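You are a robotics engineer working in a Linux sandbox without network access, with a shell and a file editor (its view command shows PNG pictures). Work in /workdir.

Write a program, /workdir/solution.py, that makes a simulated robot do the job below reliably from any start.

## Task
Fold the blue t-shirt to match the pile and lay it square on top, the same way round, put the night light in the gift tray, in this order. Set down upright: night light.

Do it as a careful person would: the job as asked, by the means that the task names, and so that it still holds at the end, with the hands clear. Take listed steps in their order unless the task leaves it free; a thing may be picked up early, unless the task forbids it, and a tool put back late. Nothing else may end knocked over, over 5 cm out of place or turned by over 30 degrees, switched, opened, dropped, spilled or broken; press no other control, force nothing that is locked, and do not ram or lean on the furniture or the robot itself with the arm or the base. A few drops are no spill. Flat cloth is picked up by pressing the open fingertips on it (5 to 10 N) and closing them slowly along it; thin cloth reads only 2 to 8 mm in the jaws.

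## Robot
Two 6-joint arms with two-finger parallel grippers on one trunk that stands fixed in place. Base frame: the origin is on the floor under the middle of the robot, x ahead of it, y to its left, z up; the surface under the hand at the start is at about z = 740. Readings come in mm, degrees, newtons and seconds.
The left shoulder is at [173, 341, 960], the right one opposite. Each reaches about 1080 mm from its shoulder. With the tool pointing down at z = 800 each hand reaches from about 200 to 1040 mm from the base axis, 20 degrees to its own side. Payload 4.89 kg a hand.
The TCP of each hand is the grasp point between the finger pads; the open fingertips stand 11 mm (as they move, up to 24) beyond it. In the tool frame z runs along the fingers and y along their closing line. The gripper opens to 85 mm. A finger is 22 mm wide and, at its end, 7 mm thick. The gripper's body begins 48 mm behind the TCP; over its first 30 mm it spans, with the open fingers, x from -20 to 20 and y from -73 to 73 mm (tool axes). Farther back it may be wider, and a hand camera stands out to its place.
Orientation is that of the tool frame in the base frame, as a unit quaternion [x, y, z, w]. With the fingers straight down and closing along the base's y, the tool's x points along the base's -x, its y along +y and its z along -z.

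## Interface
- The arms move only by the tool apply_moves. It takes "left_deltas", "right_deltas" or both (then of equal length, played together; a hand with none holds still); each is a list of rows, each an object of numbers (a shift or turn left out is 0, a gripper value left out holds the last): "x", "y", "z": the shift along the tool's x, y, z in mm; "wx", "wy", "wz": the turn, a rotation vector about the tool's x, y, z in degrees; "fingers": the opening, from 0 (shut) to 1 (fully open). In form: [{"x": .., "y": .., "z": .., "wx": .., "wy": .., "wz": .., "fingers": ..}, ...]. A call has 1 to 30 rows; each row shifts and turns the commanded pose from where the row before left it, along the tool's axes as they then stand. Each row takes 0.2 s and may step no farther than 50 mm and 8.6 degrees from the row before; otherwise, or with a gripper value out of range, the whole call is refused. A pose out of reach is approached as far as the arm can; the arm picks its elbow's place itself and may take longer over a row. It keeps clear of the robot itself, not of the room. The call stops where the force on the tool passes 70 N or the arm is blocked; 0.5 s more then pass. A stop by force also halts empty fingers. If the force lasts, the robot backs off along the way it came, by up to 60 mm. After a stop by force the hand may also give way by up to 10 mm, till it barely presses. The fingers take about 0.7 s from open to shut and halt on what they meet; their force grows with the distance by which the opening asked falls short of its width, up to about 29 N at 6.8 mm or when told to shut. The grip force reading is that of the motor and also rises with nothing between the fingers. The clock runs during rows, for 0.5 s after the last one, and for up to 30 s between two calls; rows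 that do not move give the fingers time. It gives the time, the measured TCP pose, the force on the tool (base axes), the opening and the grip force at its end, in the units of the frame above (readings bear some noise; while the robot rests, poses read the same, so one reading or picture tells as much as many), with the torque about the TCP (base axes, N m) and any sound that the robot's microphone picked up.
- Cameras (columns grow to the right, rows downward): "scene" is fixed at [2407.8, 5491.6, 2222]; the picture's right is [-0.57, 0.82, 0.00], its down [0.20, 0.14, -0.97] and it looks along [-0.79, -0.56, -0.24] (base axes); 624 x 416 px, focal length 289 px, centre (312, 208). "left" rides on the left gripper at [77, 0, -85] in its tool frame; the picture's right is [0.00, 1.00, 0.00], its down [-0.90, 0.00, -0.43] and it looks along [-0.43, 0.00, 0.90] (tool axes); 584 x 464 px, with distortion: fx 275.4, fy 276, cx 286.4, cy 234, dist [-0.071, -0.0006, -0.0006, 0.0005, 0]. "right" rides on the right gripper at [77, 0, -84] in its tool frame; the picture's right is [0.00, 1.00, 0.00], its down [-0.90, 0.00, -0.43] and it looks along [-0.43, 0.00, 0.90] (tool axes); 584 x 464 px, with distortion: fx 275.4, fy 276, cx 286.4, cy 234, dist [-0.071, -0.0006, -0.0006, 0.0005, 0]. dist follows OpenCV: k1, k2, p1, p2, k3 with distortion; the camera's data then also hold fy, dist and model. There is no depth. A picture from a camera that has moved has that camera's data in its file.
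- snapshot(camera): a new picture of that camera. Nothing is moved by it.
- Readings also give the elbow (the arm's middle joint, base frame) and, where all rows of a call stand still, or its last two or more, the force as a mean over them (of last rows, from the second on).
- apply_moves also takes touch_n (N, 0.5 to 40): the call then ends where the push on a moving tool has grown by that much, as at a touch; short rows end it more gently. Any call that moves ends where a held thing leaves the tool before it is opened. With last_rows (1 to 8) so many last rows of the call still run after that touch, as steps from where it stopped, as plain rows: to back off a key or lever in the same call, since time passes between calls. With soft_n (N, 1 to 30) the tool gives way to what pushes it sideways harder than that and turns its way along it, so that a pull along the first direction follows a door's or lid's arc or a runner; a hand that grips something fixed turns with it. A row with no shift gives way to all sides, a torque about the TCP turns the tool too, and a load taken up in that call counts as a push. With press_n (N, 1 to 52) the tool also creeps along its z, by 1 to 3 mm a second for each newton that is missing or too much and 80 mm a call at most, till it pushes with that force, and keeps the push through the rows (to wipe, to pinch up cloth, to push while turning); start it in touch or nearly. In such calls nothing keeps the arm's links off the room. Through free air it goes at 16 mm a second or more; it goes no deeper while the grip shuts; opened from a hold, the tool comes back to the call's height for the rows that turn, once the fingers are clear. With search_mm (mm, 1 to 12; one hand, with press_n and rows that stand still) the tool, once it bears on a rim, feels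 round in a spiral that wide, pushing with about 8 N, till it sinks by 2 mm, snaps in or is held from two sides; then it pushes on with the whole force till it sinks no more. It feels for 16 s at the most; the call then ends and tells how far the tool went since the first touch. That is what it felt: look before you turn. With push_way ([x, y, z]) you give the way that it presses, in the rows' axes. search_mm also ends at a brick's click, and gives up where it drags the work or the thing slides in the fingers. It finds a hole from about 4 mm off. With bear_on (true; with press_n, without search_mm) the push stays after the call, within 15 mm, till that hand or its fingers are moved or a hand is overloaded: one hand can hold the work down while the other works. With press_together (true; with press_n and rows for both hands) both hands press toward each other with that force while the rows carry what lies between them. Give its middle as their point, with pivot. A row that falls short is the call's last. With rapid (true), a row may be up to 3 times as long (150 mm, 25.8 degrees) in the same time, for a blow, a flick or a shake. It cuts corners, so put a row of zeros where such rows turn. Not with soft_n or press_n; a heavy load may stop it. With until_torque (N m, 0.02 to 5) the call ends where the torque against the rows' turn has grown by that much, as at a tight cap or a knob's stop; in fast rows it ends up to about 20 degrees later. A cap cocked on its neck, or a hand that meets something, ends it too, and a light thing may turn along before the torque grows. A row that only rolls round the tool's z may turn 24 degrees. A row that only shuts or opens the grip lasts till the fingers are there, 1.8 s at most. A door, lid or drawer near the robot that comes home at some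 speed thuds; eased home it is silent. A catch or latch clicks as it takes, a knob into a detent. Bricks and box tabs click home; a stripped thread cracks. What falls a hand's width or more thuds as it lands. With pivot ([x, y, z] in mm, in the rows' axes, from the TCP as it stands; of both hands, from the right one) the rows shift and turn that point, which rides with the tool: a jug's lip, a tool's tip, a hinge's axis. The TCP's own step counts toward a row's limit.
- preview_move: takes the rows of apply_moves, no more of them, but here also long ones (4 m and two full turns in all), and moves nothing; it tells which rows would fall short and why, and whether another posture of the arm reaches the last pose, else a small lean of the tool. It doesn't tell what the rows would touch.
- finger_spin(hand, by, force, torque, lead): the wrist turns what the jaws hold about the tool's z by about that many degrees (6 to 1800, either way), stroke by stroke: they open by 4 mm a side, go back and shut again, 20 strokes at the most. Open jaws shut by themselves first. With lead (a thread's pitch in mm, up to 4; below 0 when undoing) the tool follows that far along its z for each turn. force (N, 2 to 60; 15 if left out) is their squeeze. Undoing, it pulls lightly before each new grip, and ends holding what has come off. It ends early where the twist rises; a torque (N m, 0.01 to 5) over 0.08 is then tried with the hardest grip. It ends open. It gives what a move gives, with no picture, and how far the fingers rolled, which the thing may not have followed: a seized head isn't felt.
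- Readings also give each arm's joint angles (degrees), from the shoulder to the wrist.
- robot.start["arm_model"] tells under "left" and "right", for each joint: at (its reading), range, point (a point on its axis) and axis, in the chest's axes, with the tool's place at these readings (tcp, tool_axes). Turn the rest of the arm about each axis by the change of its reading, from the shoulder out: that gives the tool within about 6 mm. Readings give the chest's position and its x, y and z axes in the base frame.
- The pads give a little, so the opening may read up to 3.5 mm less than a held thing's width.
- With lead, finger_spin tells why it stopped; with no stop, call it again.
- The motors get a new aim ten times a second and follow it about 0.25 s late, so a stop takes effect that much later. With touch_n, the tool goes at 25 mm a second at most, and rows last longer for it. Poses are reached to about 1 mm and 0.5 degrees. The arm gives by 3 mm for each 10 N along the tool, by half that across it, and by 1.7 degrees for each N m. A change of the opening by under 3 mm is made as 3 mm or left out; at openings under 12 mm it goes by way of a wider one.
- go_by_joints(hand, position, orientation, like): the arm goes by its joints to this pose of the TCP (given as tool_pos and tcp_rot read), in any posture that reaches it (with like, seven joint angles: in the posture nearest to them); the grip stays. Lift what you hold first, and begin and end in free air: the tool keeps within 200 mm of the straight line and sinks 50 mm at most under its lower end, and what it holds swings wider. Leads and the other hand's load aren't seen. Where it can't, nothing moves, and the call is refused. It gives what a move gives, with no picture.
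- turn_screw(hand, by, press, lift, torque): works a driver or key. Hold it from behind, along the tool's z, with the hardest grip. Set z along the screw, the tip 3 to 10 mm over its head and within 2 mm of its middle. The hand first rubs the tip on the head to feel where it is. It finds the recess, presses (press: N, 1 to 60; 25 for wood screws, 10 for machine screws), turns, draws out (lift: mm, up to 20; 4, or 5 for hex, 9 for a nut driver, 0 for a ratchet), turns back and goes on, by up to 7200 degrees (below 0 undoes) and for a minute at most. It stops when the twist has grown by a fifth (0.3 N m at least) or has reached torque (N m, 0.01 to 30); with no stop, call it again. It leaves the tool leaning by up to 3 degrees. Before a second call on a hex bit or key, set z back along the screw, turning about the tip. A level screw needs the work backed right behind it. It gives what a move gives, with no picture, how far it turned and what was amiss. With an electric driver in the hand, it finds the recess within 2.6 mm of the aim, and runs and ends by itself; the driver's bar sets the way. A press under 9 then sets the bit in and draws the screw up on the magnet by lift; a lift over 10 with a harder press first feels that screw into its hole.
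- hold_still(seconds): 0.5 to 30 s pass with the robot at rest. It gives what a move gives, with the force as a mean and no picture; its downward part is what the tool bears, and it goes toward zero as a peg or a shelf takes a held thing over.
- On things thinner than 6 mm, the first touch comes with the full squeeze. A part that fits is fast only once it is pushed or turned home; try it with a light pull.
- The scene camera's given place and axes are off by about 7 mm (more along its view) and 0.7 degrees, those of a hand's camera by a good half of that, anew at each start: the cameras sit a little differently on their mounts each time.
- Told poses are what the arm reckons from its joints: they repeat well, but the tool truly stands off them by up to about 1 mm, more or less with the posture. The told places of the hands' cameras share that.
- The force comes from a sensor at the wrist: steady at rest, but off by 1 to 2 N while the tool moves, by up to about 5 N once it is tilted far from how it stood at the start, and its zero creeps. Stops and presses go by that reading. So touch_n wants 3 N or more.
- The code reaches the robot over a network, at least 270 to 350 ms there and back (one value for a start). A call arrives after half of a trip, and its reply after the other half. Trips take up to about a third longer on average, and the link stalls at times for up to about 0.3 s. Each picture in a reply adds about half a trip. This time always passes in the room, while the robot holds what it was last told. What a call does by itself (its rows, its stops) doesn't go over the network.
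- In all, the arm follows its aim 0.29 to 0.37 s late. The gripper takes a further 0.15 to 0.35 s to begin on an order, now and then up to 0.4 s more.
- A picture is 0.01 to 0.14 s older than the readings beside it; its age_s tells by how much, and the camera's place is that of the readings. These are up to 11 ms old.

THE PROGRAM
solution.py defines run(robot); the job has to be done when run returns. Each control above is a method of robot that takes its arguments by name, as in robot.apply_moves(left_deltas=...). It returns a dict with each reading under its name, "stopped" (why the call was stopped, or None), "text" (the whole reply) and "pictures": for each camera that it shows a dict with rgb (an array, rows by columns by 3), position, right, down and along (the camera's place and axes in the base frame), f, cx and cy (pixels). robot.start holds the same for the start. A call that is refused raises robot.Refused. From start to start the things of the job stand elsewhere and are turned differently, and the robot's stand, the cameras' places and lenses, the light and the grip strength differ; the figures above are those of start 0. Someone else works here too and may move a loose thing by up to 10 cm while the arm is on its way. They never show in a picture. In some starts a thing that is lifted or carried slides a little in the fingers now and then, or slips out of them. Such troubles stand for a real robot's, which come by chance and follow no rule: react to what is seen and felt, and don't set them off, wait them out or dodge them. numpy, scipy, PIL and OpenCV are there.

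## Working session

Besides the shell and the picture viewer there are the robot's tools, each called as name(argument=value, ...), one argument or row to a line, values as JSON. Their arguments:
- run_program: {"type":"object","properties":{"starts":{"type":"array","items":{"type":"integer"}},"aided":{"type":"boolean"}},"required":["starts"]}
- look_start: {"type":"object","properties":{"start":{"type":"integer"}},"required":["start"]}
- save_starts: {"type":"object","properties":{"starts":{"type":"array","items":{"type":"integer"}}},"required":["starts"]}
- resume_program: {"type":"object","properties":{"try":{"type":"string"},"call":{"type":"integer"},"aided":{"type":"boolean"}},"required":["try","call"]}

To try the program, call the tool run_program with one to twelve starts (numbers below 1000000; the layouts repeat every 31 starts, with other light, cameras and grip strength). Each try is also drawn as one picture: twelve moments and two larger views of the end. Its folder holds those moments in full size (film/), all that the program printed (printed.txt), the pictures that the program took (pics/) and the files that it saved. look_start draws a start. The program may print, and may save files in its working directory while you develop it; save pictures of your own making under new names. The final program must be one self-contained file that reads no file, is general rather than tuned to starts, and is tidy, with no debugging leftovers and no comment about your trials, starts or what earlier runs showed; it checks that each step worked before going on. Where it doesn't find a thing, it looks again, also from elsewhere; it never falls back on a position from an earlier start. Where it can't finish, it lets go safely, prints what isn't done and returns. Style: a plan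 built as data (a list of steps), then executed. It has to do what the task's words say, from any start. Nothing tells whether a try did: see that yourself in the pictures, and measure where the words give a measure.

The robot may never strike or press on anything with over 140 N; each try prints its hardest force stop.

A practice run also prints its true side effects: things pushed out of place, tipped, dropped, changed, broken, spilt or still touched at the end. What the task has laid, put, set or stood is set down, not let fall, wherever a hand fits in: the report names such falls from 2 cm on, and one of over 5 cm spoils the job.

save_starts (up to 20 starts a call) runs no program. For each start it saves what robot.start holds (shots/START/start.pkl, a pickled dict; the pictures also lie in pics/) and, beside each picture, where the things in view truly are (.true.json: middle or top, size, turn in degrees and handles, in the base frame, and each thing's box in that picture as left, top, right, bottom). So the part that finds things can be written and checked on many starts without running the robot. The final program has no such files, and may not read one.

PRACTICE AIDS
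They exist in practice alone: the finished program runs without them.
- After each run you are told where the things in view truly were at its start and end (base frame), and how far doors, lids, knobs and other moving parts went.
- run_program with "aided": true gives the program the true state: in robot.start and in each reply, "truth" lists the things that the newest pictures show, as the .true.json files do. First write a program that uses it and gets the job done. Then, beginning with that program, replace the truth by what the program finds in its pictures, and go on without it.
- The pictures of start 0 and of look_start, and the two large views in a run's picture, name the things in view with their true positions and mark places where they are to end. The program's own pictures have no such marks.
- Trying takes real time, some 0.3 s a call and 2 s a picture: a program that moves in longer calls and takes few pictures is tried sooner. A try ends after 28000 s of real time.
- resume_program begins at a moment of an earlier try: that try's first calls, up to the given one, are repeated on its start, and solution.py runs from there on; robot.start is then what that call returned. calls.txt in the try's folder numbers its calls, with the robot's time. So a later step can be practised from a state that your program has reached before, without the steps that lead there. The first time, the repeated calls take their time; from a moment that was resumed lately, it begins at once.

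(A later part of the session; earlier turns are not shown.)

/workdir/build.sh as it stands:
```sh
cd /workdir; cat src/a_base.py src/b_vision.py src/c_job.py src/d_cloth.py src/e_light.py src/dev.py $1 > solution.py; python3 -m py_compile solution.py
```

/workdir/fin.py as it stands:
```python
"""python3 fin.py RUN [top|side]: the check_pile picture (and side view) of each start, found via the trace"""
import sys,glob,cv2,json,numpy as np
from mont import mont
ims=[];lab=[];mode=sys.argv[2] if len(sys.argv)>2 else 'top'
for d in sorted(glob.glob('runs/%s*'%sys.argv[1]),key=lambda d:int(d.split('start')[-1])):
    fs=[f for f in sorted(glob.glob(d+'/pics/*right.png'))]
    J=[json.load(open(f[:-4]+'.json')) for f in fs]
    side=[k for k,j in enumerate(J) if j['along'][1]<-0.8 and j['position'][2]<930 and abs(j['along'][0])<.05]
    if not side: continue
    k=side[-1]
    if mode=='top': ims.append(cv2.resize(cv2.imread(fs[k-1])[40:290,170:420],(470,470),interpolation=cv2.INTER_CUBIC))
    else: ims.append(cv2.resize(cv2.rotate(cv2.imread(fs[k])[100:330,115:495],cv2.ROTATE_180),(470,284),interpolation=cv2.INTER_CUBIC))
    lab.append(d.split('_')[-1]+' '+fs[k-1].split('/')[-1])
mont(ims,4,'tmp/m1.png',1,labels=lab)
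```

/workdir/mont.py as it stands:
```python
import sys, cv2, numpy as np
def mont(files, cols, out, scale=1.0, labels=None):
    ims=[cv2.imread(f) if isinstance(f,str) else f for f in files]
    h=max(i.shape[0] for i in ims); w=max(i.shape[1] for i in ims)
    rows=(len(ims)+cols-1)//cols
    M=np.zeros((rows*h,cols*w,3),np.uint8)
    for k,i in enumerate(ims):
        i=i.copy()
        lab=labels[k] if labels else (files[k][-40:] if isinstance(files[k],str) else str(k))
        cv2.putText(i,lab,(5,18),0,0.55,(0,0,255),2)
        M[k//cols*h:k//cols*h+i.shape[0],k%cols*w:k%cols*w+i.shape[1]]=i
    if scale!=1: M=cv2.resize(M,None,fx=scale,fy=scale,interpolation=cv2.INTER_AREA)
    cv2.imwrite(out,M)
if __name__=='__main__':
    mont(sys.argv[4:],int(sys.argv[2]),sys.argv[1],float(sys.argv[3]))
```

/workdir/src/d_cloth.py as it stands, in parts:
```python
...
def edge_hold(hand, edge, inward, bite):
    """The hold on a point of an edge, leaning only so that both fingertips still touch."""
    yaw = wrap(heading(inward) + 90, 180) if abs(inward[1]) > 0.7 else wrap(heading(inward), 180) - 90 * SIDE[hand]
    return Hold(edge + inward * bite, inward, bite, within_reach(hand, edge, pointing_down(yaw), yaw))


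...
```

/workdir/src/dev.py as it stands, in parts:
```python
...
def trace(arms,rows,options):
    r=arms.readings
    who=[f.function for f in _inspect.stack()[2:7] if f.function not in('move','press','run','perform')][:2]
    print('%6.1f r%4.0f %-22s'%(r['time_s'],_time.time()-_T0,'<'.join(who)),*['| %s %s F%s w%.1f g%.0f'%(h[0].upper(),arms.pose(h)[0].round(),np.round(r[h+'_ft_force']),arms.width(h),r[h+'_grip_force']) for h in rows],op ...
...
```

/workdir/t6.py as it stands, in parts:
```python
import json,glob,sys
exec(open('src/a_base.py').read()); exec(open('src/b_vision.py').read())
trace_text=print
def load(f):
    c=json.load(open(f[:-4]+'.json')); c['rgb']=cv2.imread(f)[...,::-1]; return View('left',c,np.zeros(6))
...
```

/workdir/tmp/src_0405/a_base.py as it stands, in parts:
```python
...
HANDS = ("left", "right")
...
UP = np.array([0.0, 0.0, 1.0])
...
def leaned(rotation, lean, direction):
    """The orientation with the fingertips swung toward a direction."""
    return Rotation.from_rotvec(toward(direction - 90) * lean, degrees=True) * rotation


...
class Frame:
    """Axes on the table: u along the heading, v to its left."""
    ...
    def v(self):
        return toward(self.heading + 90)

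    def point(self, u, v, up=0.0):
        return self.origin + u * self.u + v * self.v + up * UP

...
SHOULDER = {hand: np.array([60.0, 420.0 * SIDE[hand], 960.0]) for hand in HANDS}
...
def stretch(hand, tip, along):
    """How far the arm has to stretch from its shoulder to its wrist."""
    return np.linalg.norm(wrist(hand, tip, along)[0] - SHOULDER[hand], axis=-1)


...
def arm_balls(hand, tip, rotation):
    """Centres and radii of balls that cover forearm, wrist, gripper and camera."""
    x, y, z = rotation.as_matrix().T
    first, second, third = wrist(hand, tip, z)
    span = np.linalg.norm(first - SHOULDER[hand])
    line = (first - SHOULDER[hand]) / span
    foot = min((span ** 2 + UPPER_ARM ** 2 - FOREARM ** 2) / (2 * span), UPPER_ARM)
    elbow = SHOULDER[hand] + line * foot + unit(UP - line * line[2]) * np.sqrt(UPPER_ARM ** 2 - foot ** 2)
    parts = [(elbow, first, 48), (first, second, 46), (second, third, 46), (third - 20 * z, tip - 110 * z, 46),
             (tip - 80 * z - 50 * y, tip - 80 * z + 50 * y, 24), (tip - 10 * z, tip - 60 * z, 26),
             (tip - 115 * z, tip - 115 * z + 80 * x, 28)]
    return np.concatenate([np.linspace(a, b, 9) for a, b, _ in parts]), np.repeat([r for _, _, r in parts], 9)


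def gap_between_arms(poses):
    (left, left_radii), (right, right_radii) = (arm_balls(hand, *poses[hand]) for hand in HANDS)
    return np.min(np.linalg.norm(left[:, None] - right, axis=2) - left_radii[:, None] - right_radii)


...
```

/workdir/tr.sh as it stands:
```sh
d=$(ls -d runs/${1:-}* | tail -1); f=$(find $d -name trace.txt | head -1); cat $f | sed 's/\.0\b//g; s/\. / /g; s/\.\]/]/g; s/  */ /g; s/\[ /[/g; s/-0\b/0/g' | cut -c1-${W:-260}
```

View /workdir/tmp/m1.png

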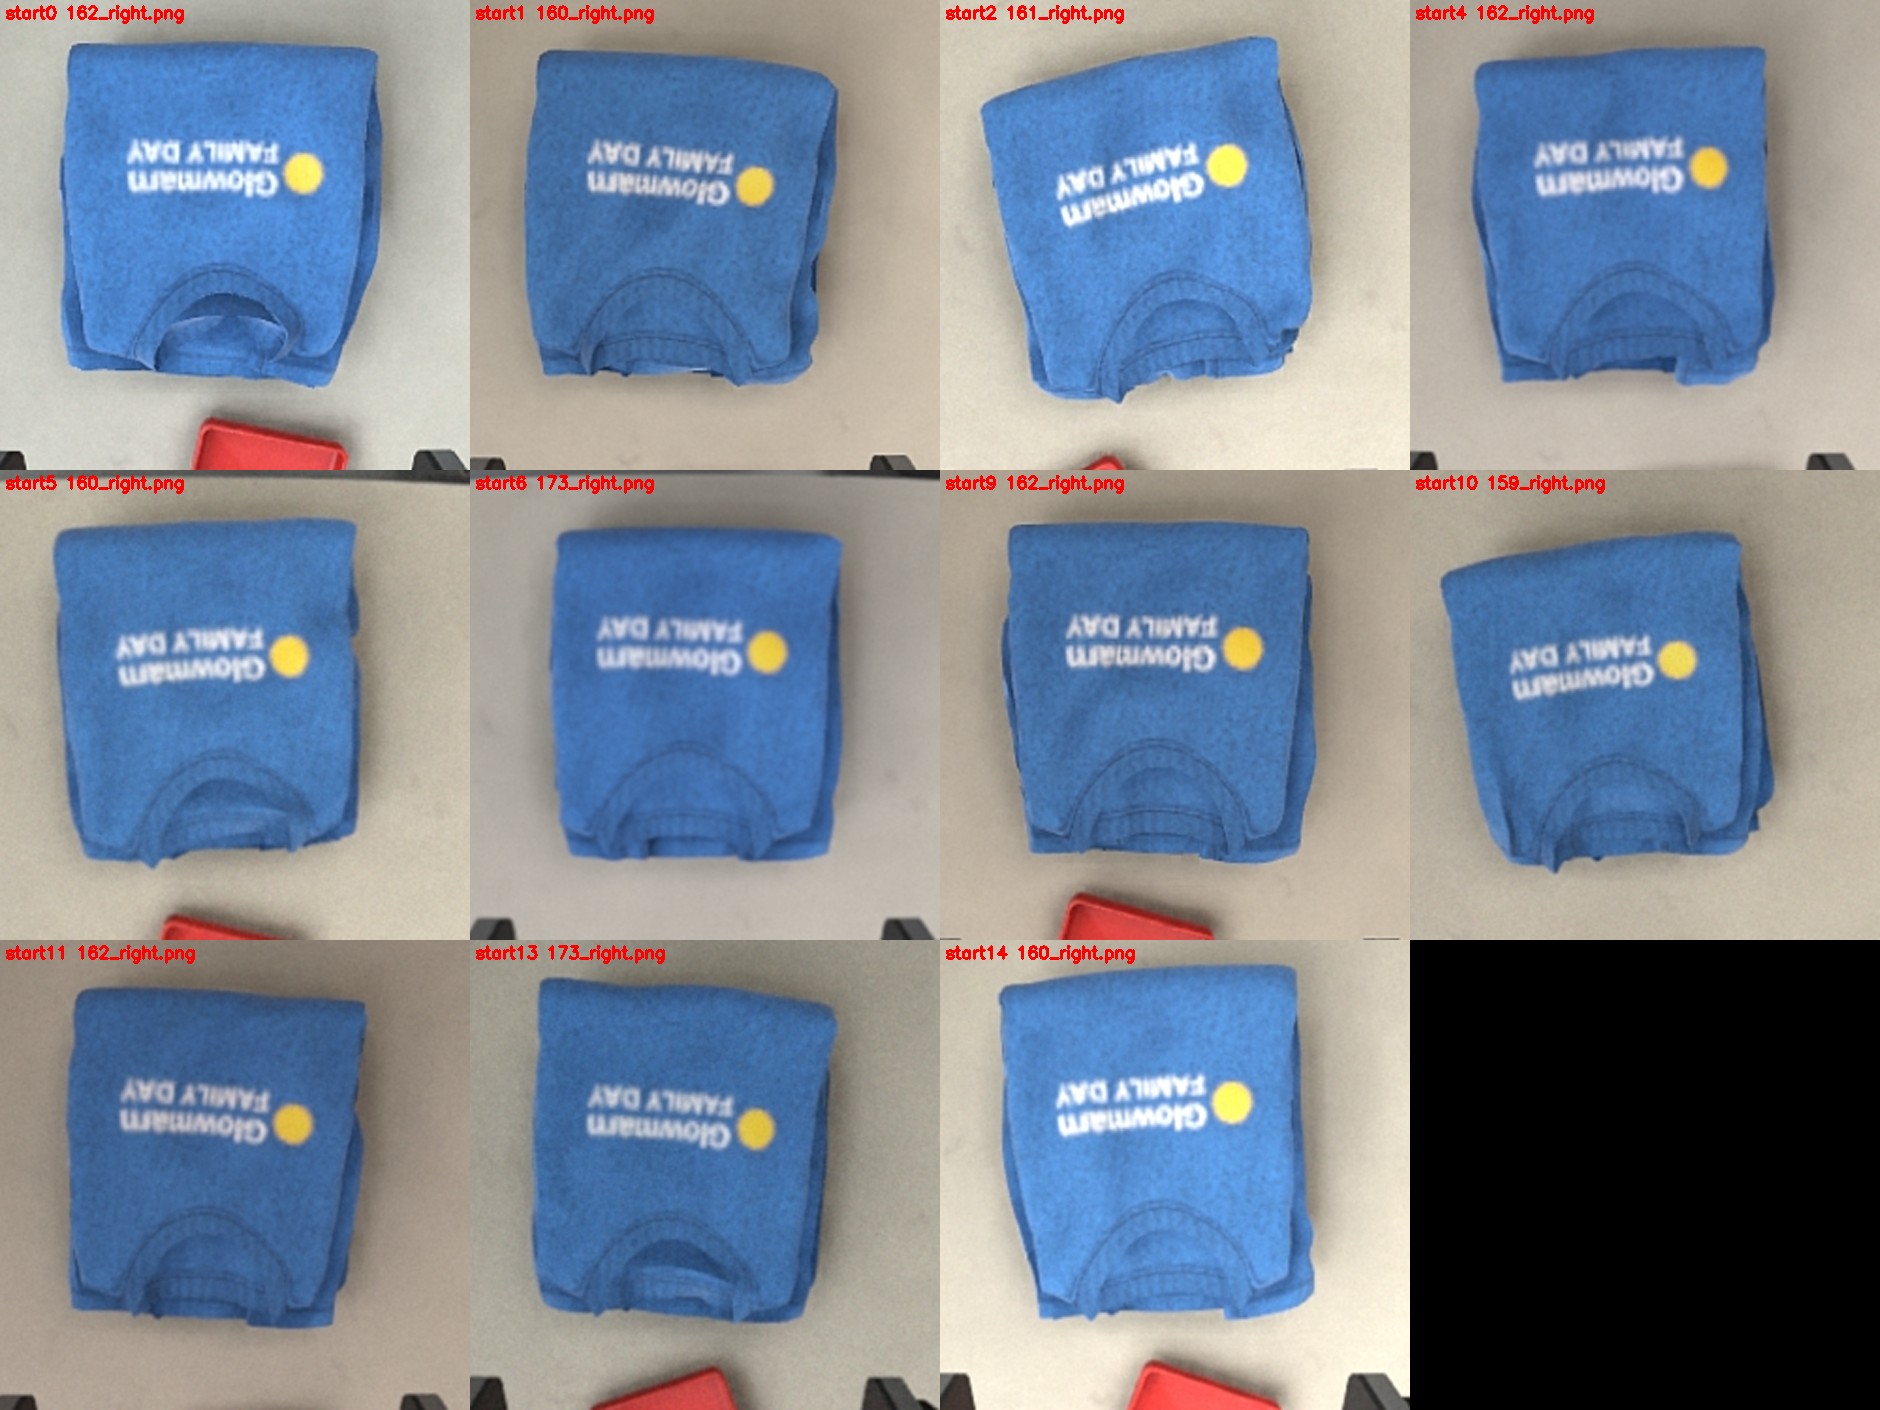

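```bash
cd /workdir; cat > ev.py <<'E'
"""python3 ev.py RUN: the last TRUTH of each start in the true pile frame"""
import sys,glob,json,ast,numpy as np
for d in sorted(glob.glob('runs/%s*'%sys.argv[1]),key=lambda d:int(d.split('start')[-1])):
    n=int(d.split('start')[-1])%31
    L=[l for l in open(d+'/trace.txt') if 'TRUTH' in l]
    if not L or n>15: continue
    t=ast.literal_eval(L[-1].split('TRUTH')[1].strip())
    T=[]
    for c in ('left','right','scene'): T+=json.load(open(f'shots/{n}/pics/000_{c}.true.json'))['things']
    p=max([t for t in T if t['name']=='folded blue t-shirt'],key=lambda t:t['centre'][2]); a=np.radians(p['yaw']+90)
    R=np.array([[np.cos(a),-np.sin(a)],[np.sin(a),np.cos(a)]]); f=lambda P:((np.array(P)[...,:2]-p['centre'][:2])@R).round().astype(int)
    print(d[-8:],'ctr',f(t['centre']),'corners',*f(t['corners']),'hem',*f(t['own_corners'][:2]),'neck',f(t['neck']),t['neck'][2],'top',t['top_z'])
E
python3 ev.py 026; W=220 bash tr.sh 026_start12/ | tail -22; python3 fin.py 026 side
```

```text
6_start0 ctr [-14  -5] corners [114  88] [-113   99] [-113 -101] [ 107 -115] hem [107  33] [103 -44] neck [70  2] 787 top 814
6_start1 ctr [-12 -10] corners [110  87] [-99 101] [-114  -99] [ 114 -107] hem [118  44] [103 -53] neck [ 96 -15] 794 top 813
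6_start2 ctr [-11  -1] corners [ 105 -105] [114  75] [-103  102] [-102  -96] hem [113  23] [109 -42] neck [97  0] 795 top 815
6_start4 ctr [-12  -2] corners [ 111 -100] [116  90] [-108   95] [-106  -94] hem [121  37] [105 -42] neck [93  3] 802 top 816
6_start5 ctr [-16  -6] corners [ 101 -114] [100  97] [-109  101] [-125  -97] hem [105  37] [110 -55] neck [96 -4] 789 top 816
6_start6 ctr [-9 -2] corners [116 -97] [113 105] [-104   96] [-108  -92] hem [118  40] [116 -50] neck [100  -8] 790 top 812
6_start9 ctr [-11  -1] corners [119 105] [-103   98] [-107  -92] [ 110 -100] hem [120  39] [106 -31] neck [98 -5] 787 top 814
_start10 ctr [-12 -20] corners [  98 -124] [120  71] [-104   89] [-111 -110] hem [112   9] [105 -68] neck [ 96 -30] 787 top 814
_start11 ctr [-17  -7] corners [111  91] [-111   91] [-115  -97] [ 105 -111] hem [112  26] [103 -60] neck [ 94 -10] 788 top 816
_start13 ctr [-13 -13] corners [104  94] [-113   89] [-115 -108] [ 111 -112] hem [112  33] [109 -50] neck [ 98 -13] 790 top 811
_start14 ctr [-16  -5] corners [109 -99] [102 112] [-119   95] [-116  -97] hem [119  52] [104 -34] neck [97 -4] 789 top 813
 69.2 r 85 set_down<shift_light | L [913 305 754] F[0 -1 -1] w39.5 g25 {'touch_n': 4} 
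 71.3 r 88 set_down<shift_light | L [913 305 750] F[0 0 0] w39.5 g26 {'touch_n': 4} stopped in row 6 (left hand): the force on the tool changed by as much as was asked; the commanded pose now lies on the row's line, as f
 73 r 90 set_jaws<set_down | L [913 305 751] F[0 0 0] w57.8 g0 
 74.6 r 92 rise<set_down | L [913 306 869] F[-1 0 -1] w57.8 g0 
 76.3 r 93 look<find | L [929 311 926] F[0 0 -2] w85.1 g0 
 light [914.3 307.4 776 ]
 == fold the right side in
 81.2 r 99 park<look | L [480 429 1019] F[0 0 0] w85.1 g0 
 84.3 r 102 look<find | R [706 -171 1238] F[0 0 0] w85.1 g0 
 ([530.6, -127.8, 740 ]), heading=2.1)
 88.1 r 107 park<pinch | R [481 -432 1019] F[0 0 0] w85.1 g0 
 92.5 r 111 pinch<fold_side | R [887 -382 871] F[1 -2 0] w33.8 g0 | L [550 -254 871] F[1 -3 -2] w34.6 g0 stopped in row 17 (left hand): the arm was blocked (arm near the other arm); the commanded pose is now the measured
 95.1 r 113 set_jaws<let_go | L [549 -252 871] F[-1 -1 -1] w60.4 g0 | R [885 -382 871] F[0 0 0] w60 g0 
 96.4 r 114 rise<let_go | L [549 -252 890] F[1 0 0] w60.4 g0 | R [885 -382 890] F[0 0 0] w59.7 g0 
 100.6 r 118 park<let_go | L [480 430 1020] F[0 -1 -1] w85.1 g0 | R [480 -431 1019] F[0 0 -1] w85.1 g0 
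 == fold the right side in
 104 r 121 look<find | R [706 -171 1237] F[-1 0 1] w85.1 g0 
 ([530.6, -128.4, 740 ]), heading=2.2)
 107.8 r 125 park<pinch | R [479 -430 1020] F[0 0 0] w85.1 g0 
 112.4 r 129 pinch<fold_side | R [907 -377 863] F[0 0 0] w33.8 g0 | L [553 -290 864] F[-1 0 0] w33.8 g0 
 114.2 r 131 set_jaws<let_go | L [553 -289 864] F[0 -1 -1] w60.4 g0 | R [907 -377 863] F[0 0 0] w60 g0 
 115.4 r 133 rise<let_go | L [553 -289 868] F[0 0 -2] w60 g0 | R [907 -377 889] F[0 0 -1] w60 g0 
```

View /workdir/tmp/m1.png

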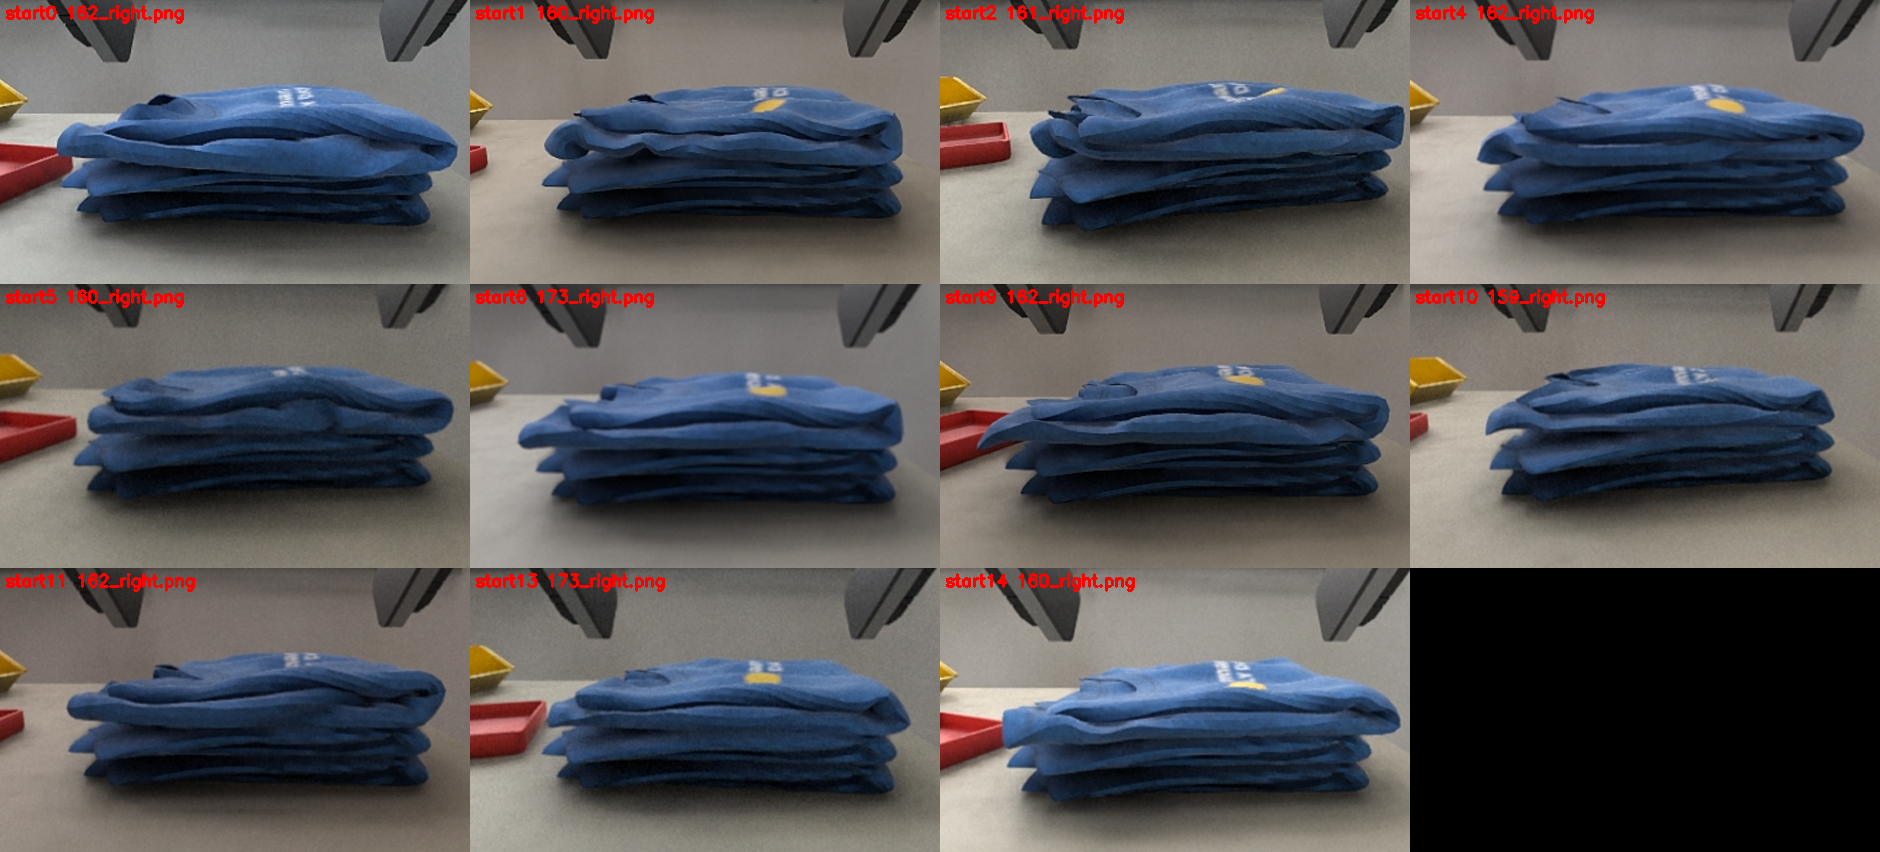

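View /workdir/runs/026_start12/film.png

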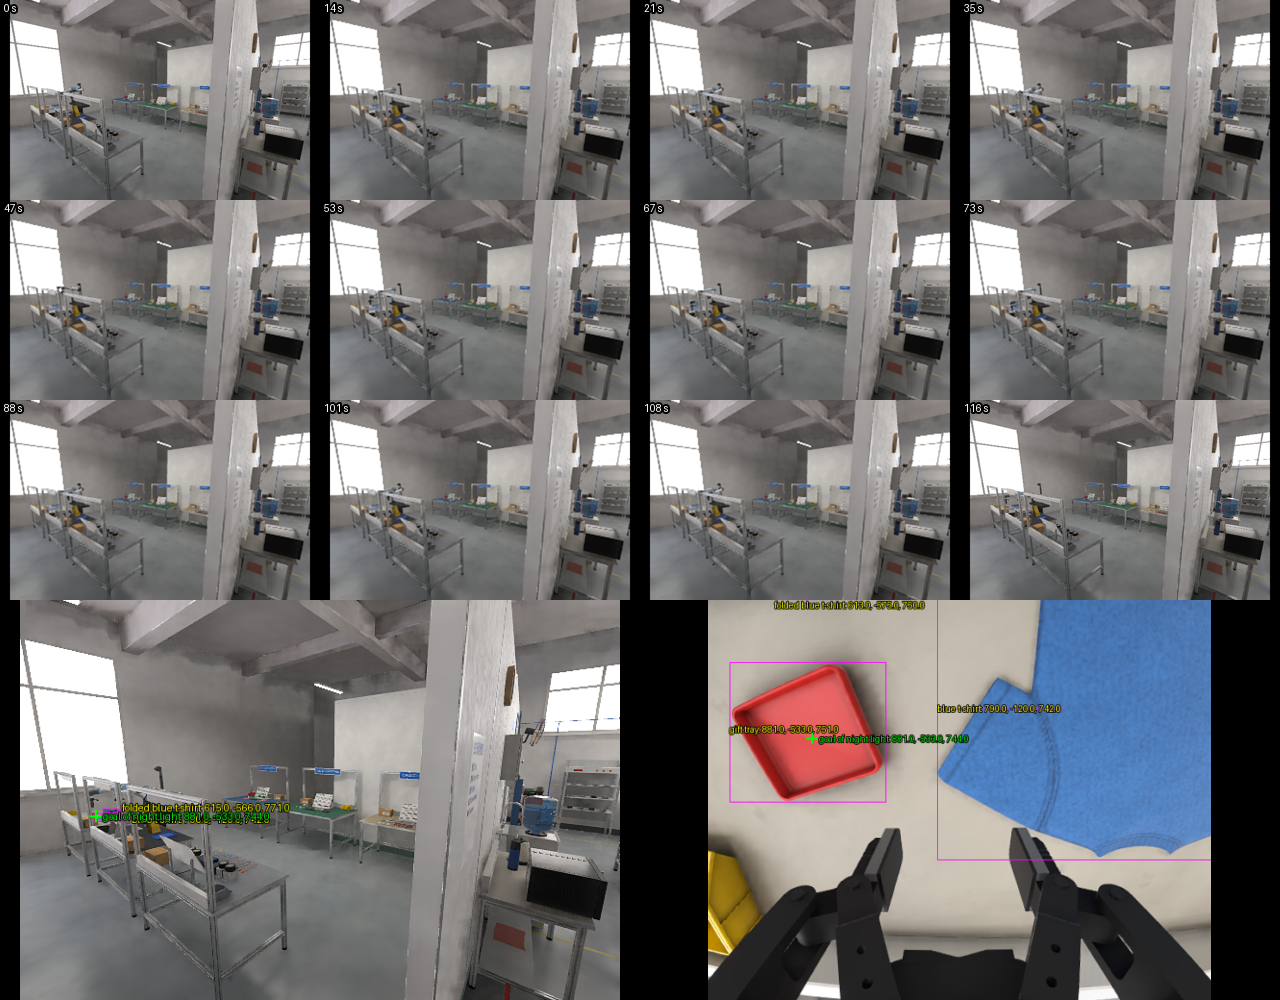

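```bash
cd /workdir; cat > t7.py <<'E'
exec(open('src/a_base.py').read()+open('src/b_vision.py').read()+open('src/c_job.py').read()+open('src/d_cloth.py').read())
names=['forearm','w1','w2','hand','jaws','tip','cam']
def pair(poses):
    (l,lr),(r,rr)=(arm_balls(h,*poses[h]) for h in HANDS)
    D=np.linalg.norm(l[:,None]-r,axis=2)-lr[:,None]-rr; i,j=np.unravel_index(D.argmin(),D.shape)
    return '%.0f L %s%d %s R %s%d %s'%(D.min(),names[i//9],i%9,l[i].round(),names[j//9],j%9,r[j].round())
def holds(o,h):
    F=Frame(np.array([*o,740.]),h); inward=F.v
    return {'right':edge_hold('right',F.point(382,-270),inward,28),'left':edge_hold('left',F.point(20,-182),inward,22)}
for name,o,h in (('12',(530.6,-127.8),2.1),('5',(551.5,-94),-2.6),('6',(463.5,-103),-1.7),('10',(469.5,-84),2),('1',(527.5,-52),1.2)):
    H=holds(o,h)
    for up in (120,0):
        P={k:(v.spot-v.inward*17+UP*up,v.grip) for k,v in H.items()}
        print(name,up,pair(P),{k:(v[0].round(),np.degrees(np.arccos(-v[1].apply(UP)[2])).round()) for k,v in P.items()})
H=holds((530.6,-127.8),2.1)
print(pair({'right':(np.array([887,-382,871.]),H['right'].grip),'left':(np.array([550,-254,871.]),H['left'].grip)}))
print(pair({'right':(np.array([907,-377,863.]),H['right'].grip),'left':(np.array([553,-290,864.]),H['left'].grip)}))
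for h in HANDS: print(h,[p.round() for p in arm_balls(h,H[h].spot+UP*120,H[h].grip)[0][::9]])
E
python3 t7.py; python3 tab.py | grep "shirt hem"; python3 -c "
import pickle;s=pickle.load(open('shots/0/start.pkl','rb'));import pprint;pprint.pprint(s['arm_model']['right'],width=200)"
```

```text
12 120 74 L hand0 [ 557. -304. 1145.] R forearm2 [ 519. -467. 1165.] {'right': (array([ 922., -373.,  860.]), np.float64(0.0)), 'left': (array([ 557., -304.,  860.]), np.float64(0.0))}
12 0 88 L hand0 [ 557. -304. 1025.] R forearm3 [ 580. -473. 1090.] {'right': (array([ 922., -373.,  740.]), np.float64(0.0)), 'left': (array([ 557., -304.,  740.]), np.float64(0.0))}
5 120 105 L hand0 [ 563. -272. 1145.] R forearm3 [ 567. -470. 1159.] {'right': (array([ 921., -370.,  860.]), np.float64(0.0)), 'left': (array([ 563., -272.,  860.]), np.float64(0.0))}
5 0 116 L hand0 [ 563. -272. 1025.] R forearm3 [ 580. -471. 1090.] {'right': (array([ 921., -370.,  740.]), np.float64(0.0)), 'left': (array([ 563., -272.,  740.]), np.float64(0.0))}
6 120 106 L hand0 [ 478. -281. 1145.] R forearm3 [ 495. -469. 1210.] {'right': (array([ 838., -373.,  860.]), np.float64(0.0)), 'left': (array([ 478., -281.,  860.]), np.float64(0.0))}
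6 0 132 L hand0 [ 478. -281. 1025.] R forearm3 [ 519. -472. 1138.] {'right': (array([ 838., -373.,  740.]), np.float64(0.0)), 'left': (array([ 478., -281.,  740.]), np.float64(0.0))}
10 120 100 L hand0 [ 496. -260. 1145.] R forearm3 [ 519. -445. 1197.] {'right': (array([ 860., -330.,  860.]), np.float64(0.0)), 'left': (array([ 496., -260.,  860.]), np.float64(0.0))}
10 0 122 L hand0 [ 496. -260. 1025.] R forearm3 [ 540. -446. 1125.] {'right': (array([ 860., -330.,  740.]), np.float64(0.0)), 'left': (array([ 496., -260.,  740.]), np.float64(0.0))}
1 120 109 L hand0 [ 551. -229. 1145.] R forearm3 [ 570. -430. 1159.] {'right': (array([ 915., -303.,  860.]), np.float64(0.0)), 'left': (array([ 551., -229.,  860.]), np.float64(0.0))}
1 0 120 L hand0 [ 551. -229. 1025.] R forearm3 [ 582. -430. 1090.] {'right': (array([ 915., -303.,  740.]), np.float64(0.0)), 'left': (array([ 551., -229.,  740.]), np.float64(0.0))}
131 L hand0 [ 550. -254. 1156.] R forearm3 [ 535. -476. 1190.]
91 L hand0 [ 553. -290. 1149.] R forearm3 [ 554. -473. 1172.]
left [array([ 314.,  157., 1178.]), array([ 583., -122., 1125.]), array([ 487., -215., 1125.]), array([ 556., -287., 1145.]), array([ 558., -337.,  940.]), array([ 556., -287.,  870.]), array([ 556., -287.,  975.])]
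right [array([ 424., -450., 1178.]), array([ 811., -481., 1125.]), array([ 822., -348., 1125.]), array([ 921., -356., 1145.]), array([ 923., -406.,  940.]), array([ 921., -356.,  870.]), array([ 921., -356.,  975.])]
 shirt hem [467.5  79.5 742.5] w 365 len 484 span 548 yaw 0.5 neck [951.  84. 742.]
 shirt hem [527.5 -52.5 742. ] w 365 len 484 span 549 yaw 1.2 neck [1011.  -42.  742.]
 shirt hem [425.5  27.5 742. ] w 365 len 484 span 549 yaw 1.2 neck [909.  38. 742.]
 shirt hem [491.  61. 742.] w 364 len 484 span 549 yaw -2.8 neck [974.  37. 742.]
 shirt hem [474.5  22.  742. ] w 364 len 484 span 548 yaw 2.3 neck [958.  41. 742.]
 shirt hem [551.5 -94.  742. ] w 364 len 484 span 550 yaw -2.6 neck [1035. -116.  742.]
 shirt hem [ 463.5 -103.   742. ] w 364 len 484 span 548 yaw -1.7 neck [ 947. -117.  742.]
 shirt hem [419.5  26.  742. ] w 365 len 484 span 549 yaw 3.3 neck [903.  54. 742.]
 shirt hem [511.   11.5 742. ] w 365 len 484 span 549 yaw 2.0 neck [995.  28. 742.]
 shirt hem [454.5  45.  742. ] w 364 len 484 span 548 yaw 1.8 neck [938.  60. 742.]
 shirt hem [469.5 -84.  742. ] w 364 len 484 span 548 yaw 2.3 neck [953. -65. 742.]
 shirt hem [429.5 -26.5 742. ] w 364 len 483 span 549 yaw 4.9 neck [911.  15. 742.]
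 shirt hem [ 530.5 -130.   742. ] w 364 len 484 span 549 yaw 2.3 neck [1014. -111.  742.]
 shirt hem [471.  -34.5 742.5] w 366 len 483 span 546 yaw 3.5 neck [953.  -5. 742.]
 shirt hem [486.5 -17.5 742. ] w 364 len 484 span 549 yaw 5.3 neck [968.  27. 742.]
 shirt hem [447.5  15.5 742. ] w 365 len 484 span 548 yaw 1.7 neck [931.  30. 742.]
{'at': [18.85, 10.34, 0.0, 89.49, 99.87, 89.96, 18.87],
 'axis': [[0.0, 0.0, 1.0], [-0.3231, 0.9464, 0.0], [0.0, 0.0, 0.0], [-0.3231, 0.9464, 0.0], [0.3231, -0.9464, 0.0], [-0.9464, -0.3231, -0.0007], [0.0004, 0.0009, -1.0]],
 'point': [[60.0, -420.0, 0.0], [15.4, -289.4, 0.0], [15.4, -289.4, 0.0], [130.0, -388.7, 418.1], [495.5, -263.9, 351.2], [454.5, -143.7, 351.2], [549.1, -111.3, 251.2]],
 'range': [[-170.0, 170.0], [-95.0, 112.0], [0.0, 0.0], [2.0, 164.0], [-66.0, 273.0], [-170.0, 170.0], [-175.0, 175.0]],
 'slides': [False, False, False, False, False, False, False],
 'tcp': [549.2, -111.2, 109.2],
 'tool_axes': [[-1.0, 0.0004, -0.0004], [0.0004, 1.0, 0.0009], [0.0004, 0.0009, -1.0]]}
```

```bash
cd /workdir; python3 - <<'E'
p='src/a_base.py'; s=open(p).read()
s=s.replace('''    """Centres and radii of balls that cover forearm, wrist, gripper and camera."""''','''    """Centres and radii of balls that cover arm, wrist, gripper and camera."""''')
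s=s.replace('''    parts = [(elbow, first, 48), (first,''','''    aside = (second - first) * 1.1
    parts = [(SHOULDER[hand] + aside, elbow + aside, 60), (elbow, first, 48), (first,''')
open(p,'w').write(s)
E
sed -i "s/names=\['forearm'/names=['upper','forearm'/" t7.py; python3 t7.py
```

```text
12 120 0 L w22 [ 506. -249. 1125.] R upper8 [ 437. -310. 1179.] {'right': (array([ 922., -373.,  860.]), np.float64(0.0)), 'left': (array([ 557., -304.,  860.]), np.float64(0.0))}
12 0 47 L hand0 [ 557. -304. 1025.] R upper8 [ 458. -312. 1140.] {'right': (array([ 922., -373.,  740.]), np.float64(0.0)), 'left': (array([ 557., -304.,  740.]), np.float64(0.0))}
5 120 22 L w23 [ 519. -228. 1125.] R upper8 [ 437. -309. 1179.] {'right': (array([ 921., -370.,  860.]), np.float64(0.0)), 'left': (array([ 563., -272.,  860.]), np.float64(0.0))}
5 0 56 L hand0 [ 563. -272. 1025.] R upper8 [ 457. -311. 1141.] {'right': (array([ 921., -370.,  740.]), np.float64(0.0)), 'left': (array([ 563., -272.,  740.]), np.float64(0.0))}
6 120 51 L w22 [ 430. -223. 1125.] R upper7 [ 337. -303. 1224.] {'right': (array([ 838., -373.,  860.]), np.float64(0.0)), 'left': (array([ 478., -281.,  860.]), np.float64(0.0))}
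6 0 89 L hand0 [ 478. -281. 1025.] R upper7 [ 371. -307. 1185.] {'right': (array([ 838., -373.,  740.]), np.float64(0.0)), 'left': (array([ 478., -281.,  740.]), np.float64(0.0))}
10 120 42 L hand0 [ 496. -260. 1145.] R upper8 [ 387. -290. 1240.] {'right': (array([ 860., -330.,  860.]), np.float64(0.0)), 'left': (array([ 496., -260.,  860.]), np.float64(0.0))}
10 0 82 L hand0 [ 496. -260. 1025.] R upper7 [ 376. -290. 1168.] {'right': (array([ 860., -330.,  740.]), np.float64(0.0)), 'left': (array([ 496., -260.,  740.]), np.float64(0.0))}
1 120 28 L w24 [ 515. -194. 1125.] R upper8 [ 427. -280. 1179.] {'right': (array([ 915., -303.,  860.]), np.float64(0.0)), 'left': (array([ 551., -229.,  860.]), np.float64(0.0))}
1 0 58 L hand0 [ 551. -229. 1025.] R upper8 [ 447. -280. 1141.] {'right': (array([ 915., -303.,  740.]), np.float64(0.0)), 'left': (array([ 551., -229.,  740.]), np.float64(0.0))}
59 L w23 [ 506. -210. 1136.] R upper8 [ 409. -313. 1222.]
21 L w22 [ 501. -236. 1129.] R upper8 [ 426. -311. 1198.]
left [array([-46., 318., 960.]), array([ 314.,  157., 1178.]), array([ 583., -122., 1125.]), array([ 487., -215., 1125.]), array([ 556., -287., 1145.]), array([ 558., -337.,  940.]), array([ 556., -287.,  870.]), array([ 556., -287.,  975.])]
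right [array([  72., -273.,  960.]), array([ 424., -450., 1178.]), array([ 811., -481., 1125.]), array([ 822., -348., 1125.]), array([ 921., -356., 1145.]), array([ 923., -406.,  940.]), array([ 921., -356.,  870.]), array([ 921., -356.,  975.])]
```

```bash
cd /workdir; cat >> t7.py <<'E'
print()
for o,h in (((530,-130),2.1),((560,-160),5),((560,-160),-4),((420,-160),2)):
  for lean in (0,10,20):
    H=holds(o,h); H['right'].grip=leaned(H['right'].grip,lean,h)
    print(o,h,lean,[round(gap_between_arms({k:(v.spot-v.inward*(17-s)+UP*up,v.grip) for k,v in H.items()})) for up,s in ((120,0),(80,0),(80,40),(0,0))], np.degrees(np.arccos(-H['left'].grip.apply(UP)[2])).round(), stretch('left',H['left'].spot+UP*120,H['left'].grip.apply(UP)).round())
E
python3 t7.py | tail -12; python3 - <<'E'
import cv2,glob,sys
sys.path.insert(0,'/workdir')
from mont import mont
fs=sorted(glob.glob('/workdir/runs/026_start5/pics/*.png'))
print([f.split('/')[-1][:-4] for f in fs])
E
```

```text
(530, -130) 2.1 0 [0, 16, 26, 47] 0.0 773.0
(530, -130) 2.1 10 [43, 58, 67, 82] 0.0 773.0
(530, -130) 2.1 20 [69, 79, 90, 88] 0.0 773.0
(560, -160) 5 0 [-71, -47, -45, -13] 15.0 781.0
(560, -160) 5 10 [-5, 10, 10, 37] 15.0 781.0
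(560, -160) 5 20 [27, 40, 40, 61] 15.0 781.0
(560, -160) -4 0 [-12, 0, 5, 30] 7.0 785.0
(560, -160) -4 10 [34, 45, 50, 69] 7.0 785.0
(560, -160) -4 20 [57, 68, 76, 89] 7.0 785.0
(420, -160) 2 0 [28, 42, 54, 67] 0.0 741.0
(420, -160) 2 10 [48, 58, 70, 79] 0.0 741.0
(420, -160) 2 20 [61, 66, 78, 83] 0.0 741.0
['000_left', '000_right', '000_scene', '002_left', '003_right', '007_left', '010_left', '014_right', '017_right', '020_right', '022_right', '025_right', '027_left', '028_right', '032_left', '034_left', '038_right', '042_right', '044_left', '056_right', '058_right', '063_left', '064_right', '076_right', '078_right', '082_left', '083_right', '090_left', '091_right', '098_right', '101_right', '108_right', '110_right', '113_right', '115_right', '119_left', '120_right', '126_left', '127_right', '131_left', '132_right', '134_left', '135_right', '160_right', '162_right', '166_left', '167_right', '169_left', '170_right', '173_right', '177_left', '179_left', '181_left', '192_right', '194_right', '197_right', '199_right', '201_right', '205_right', '212_right', '214_right', '216_right']
```

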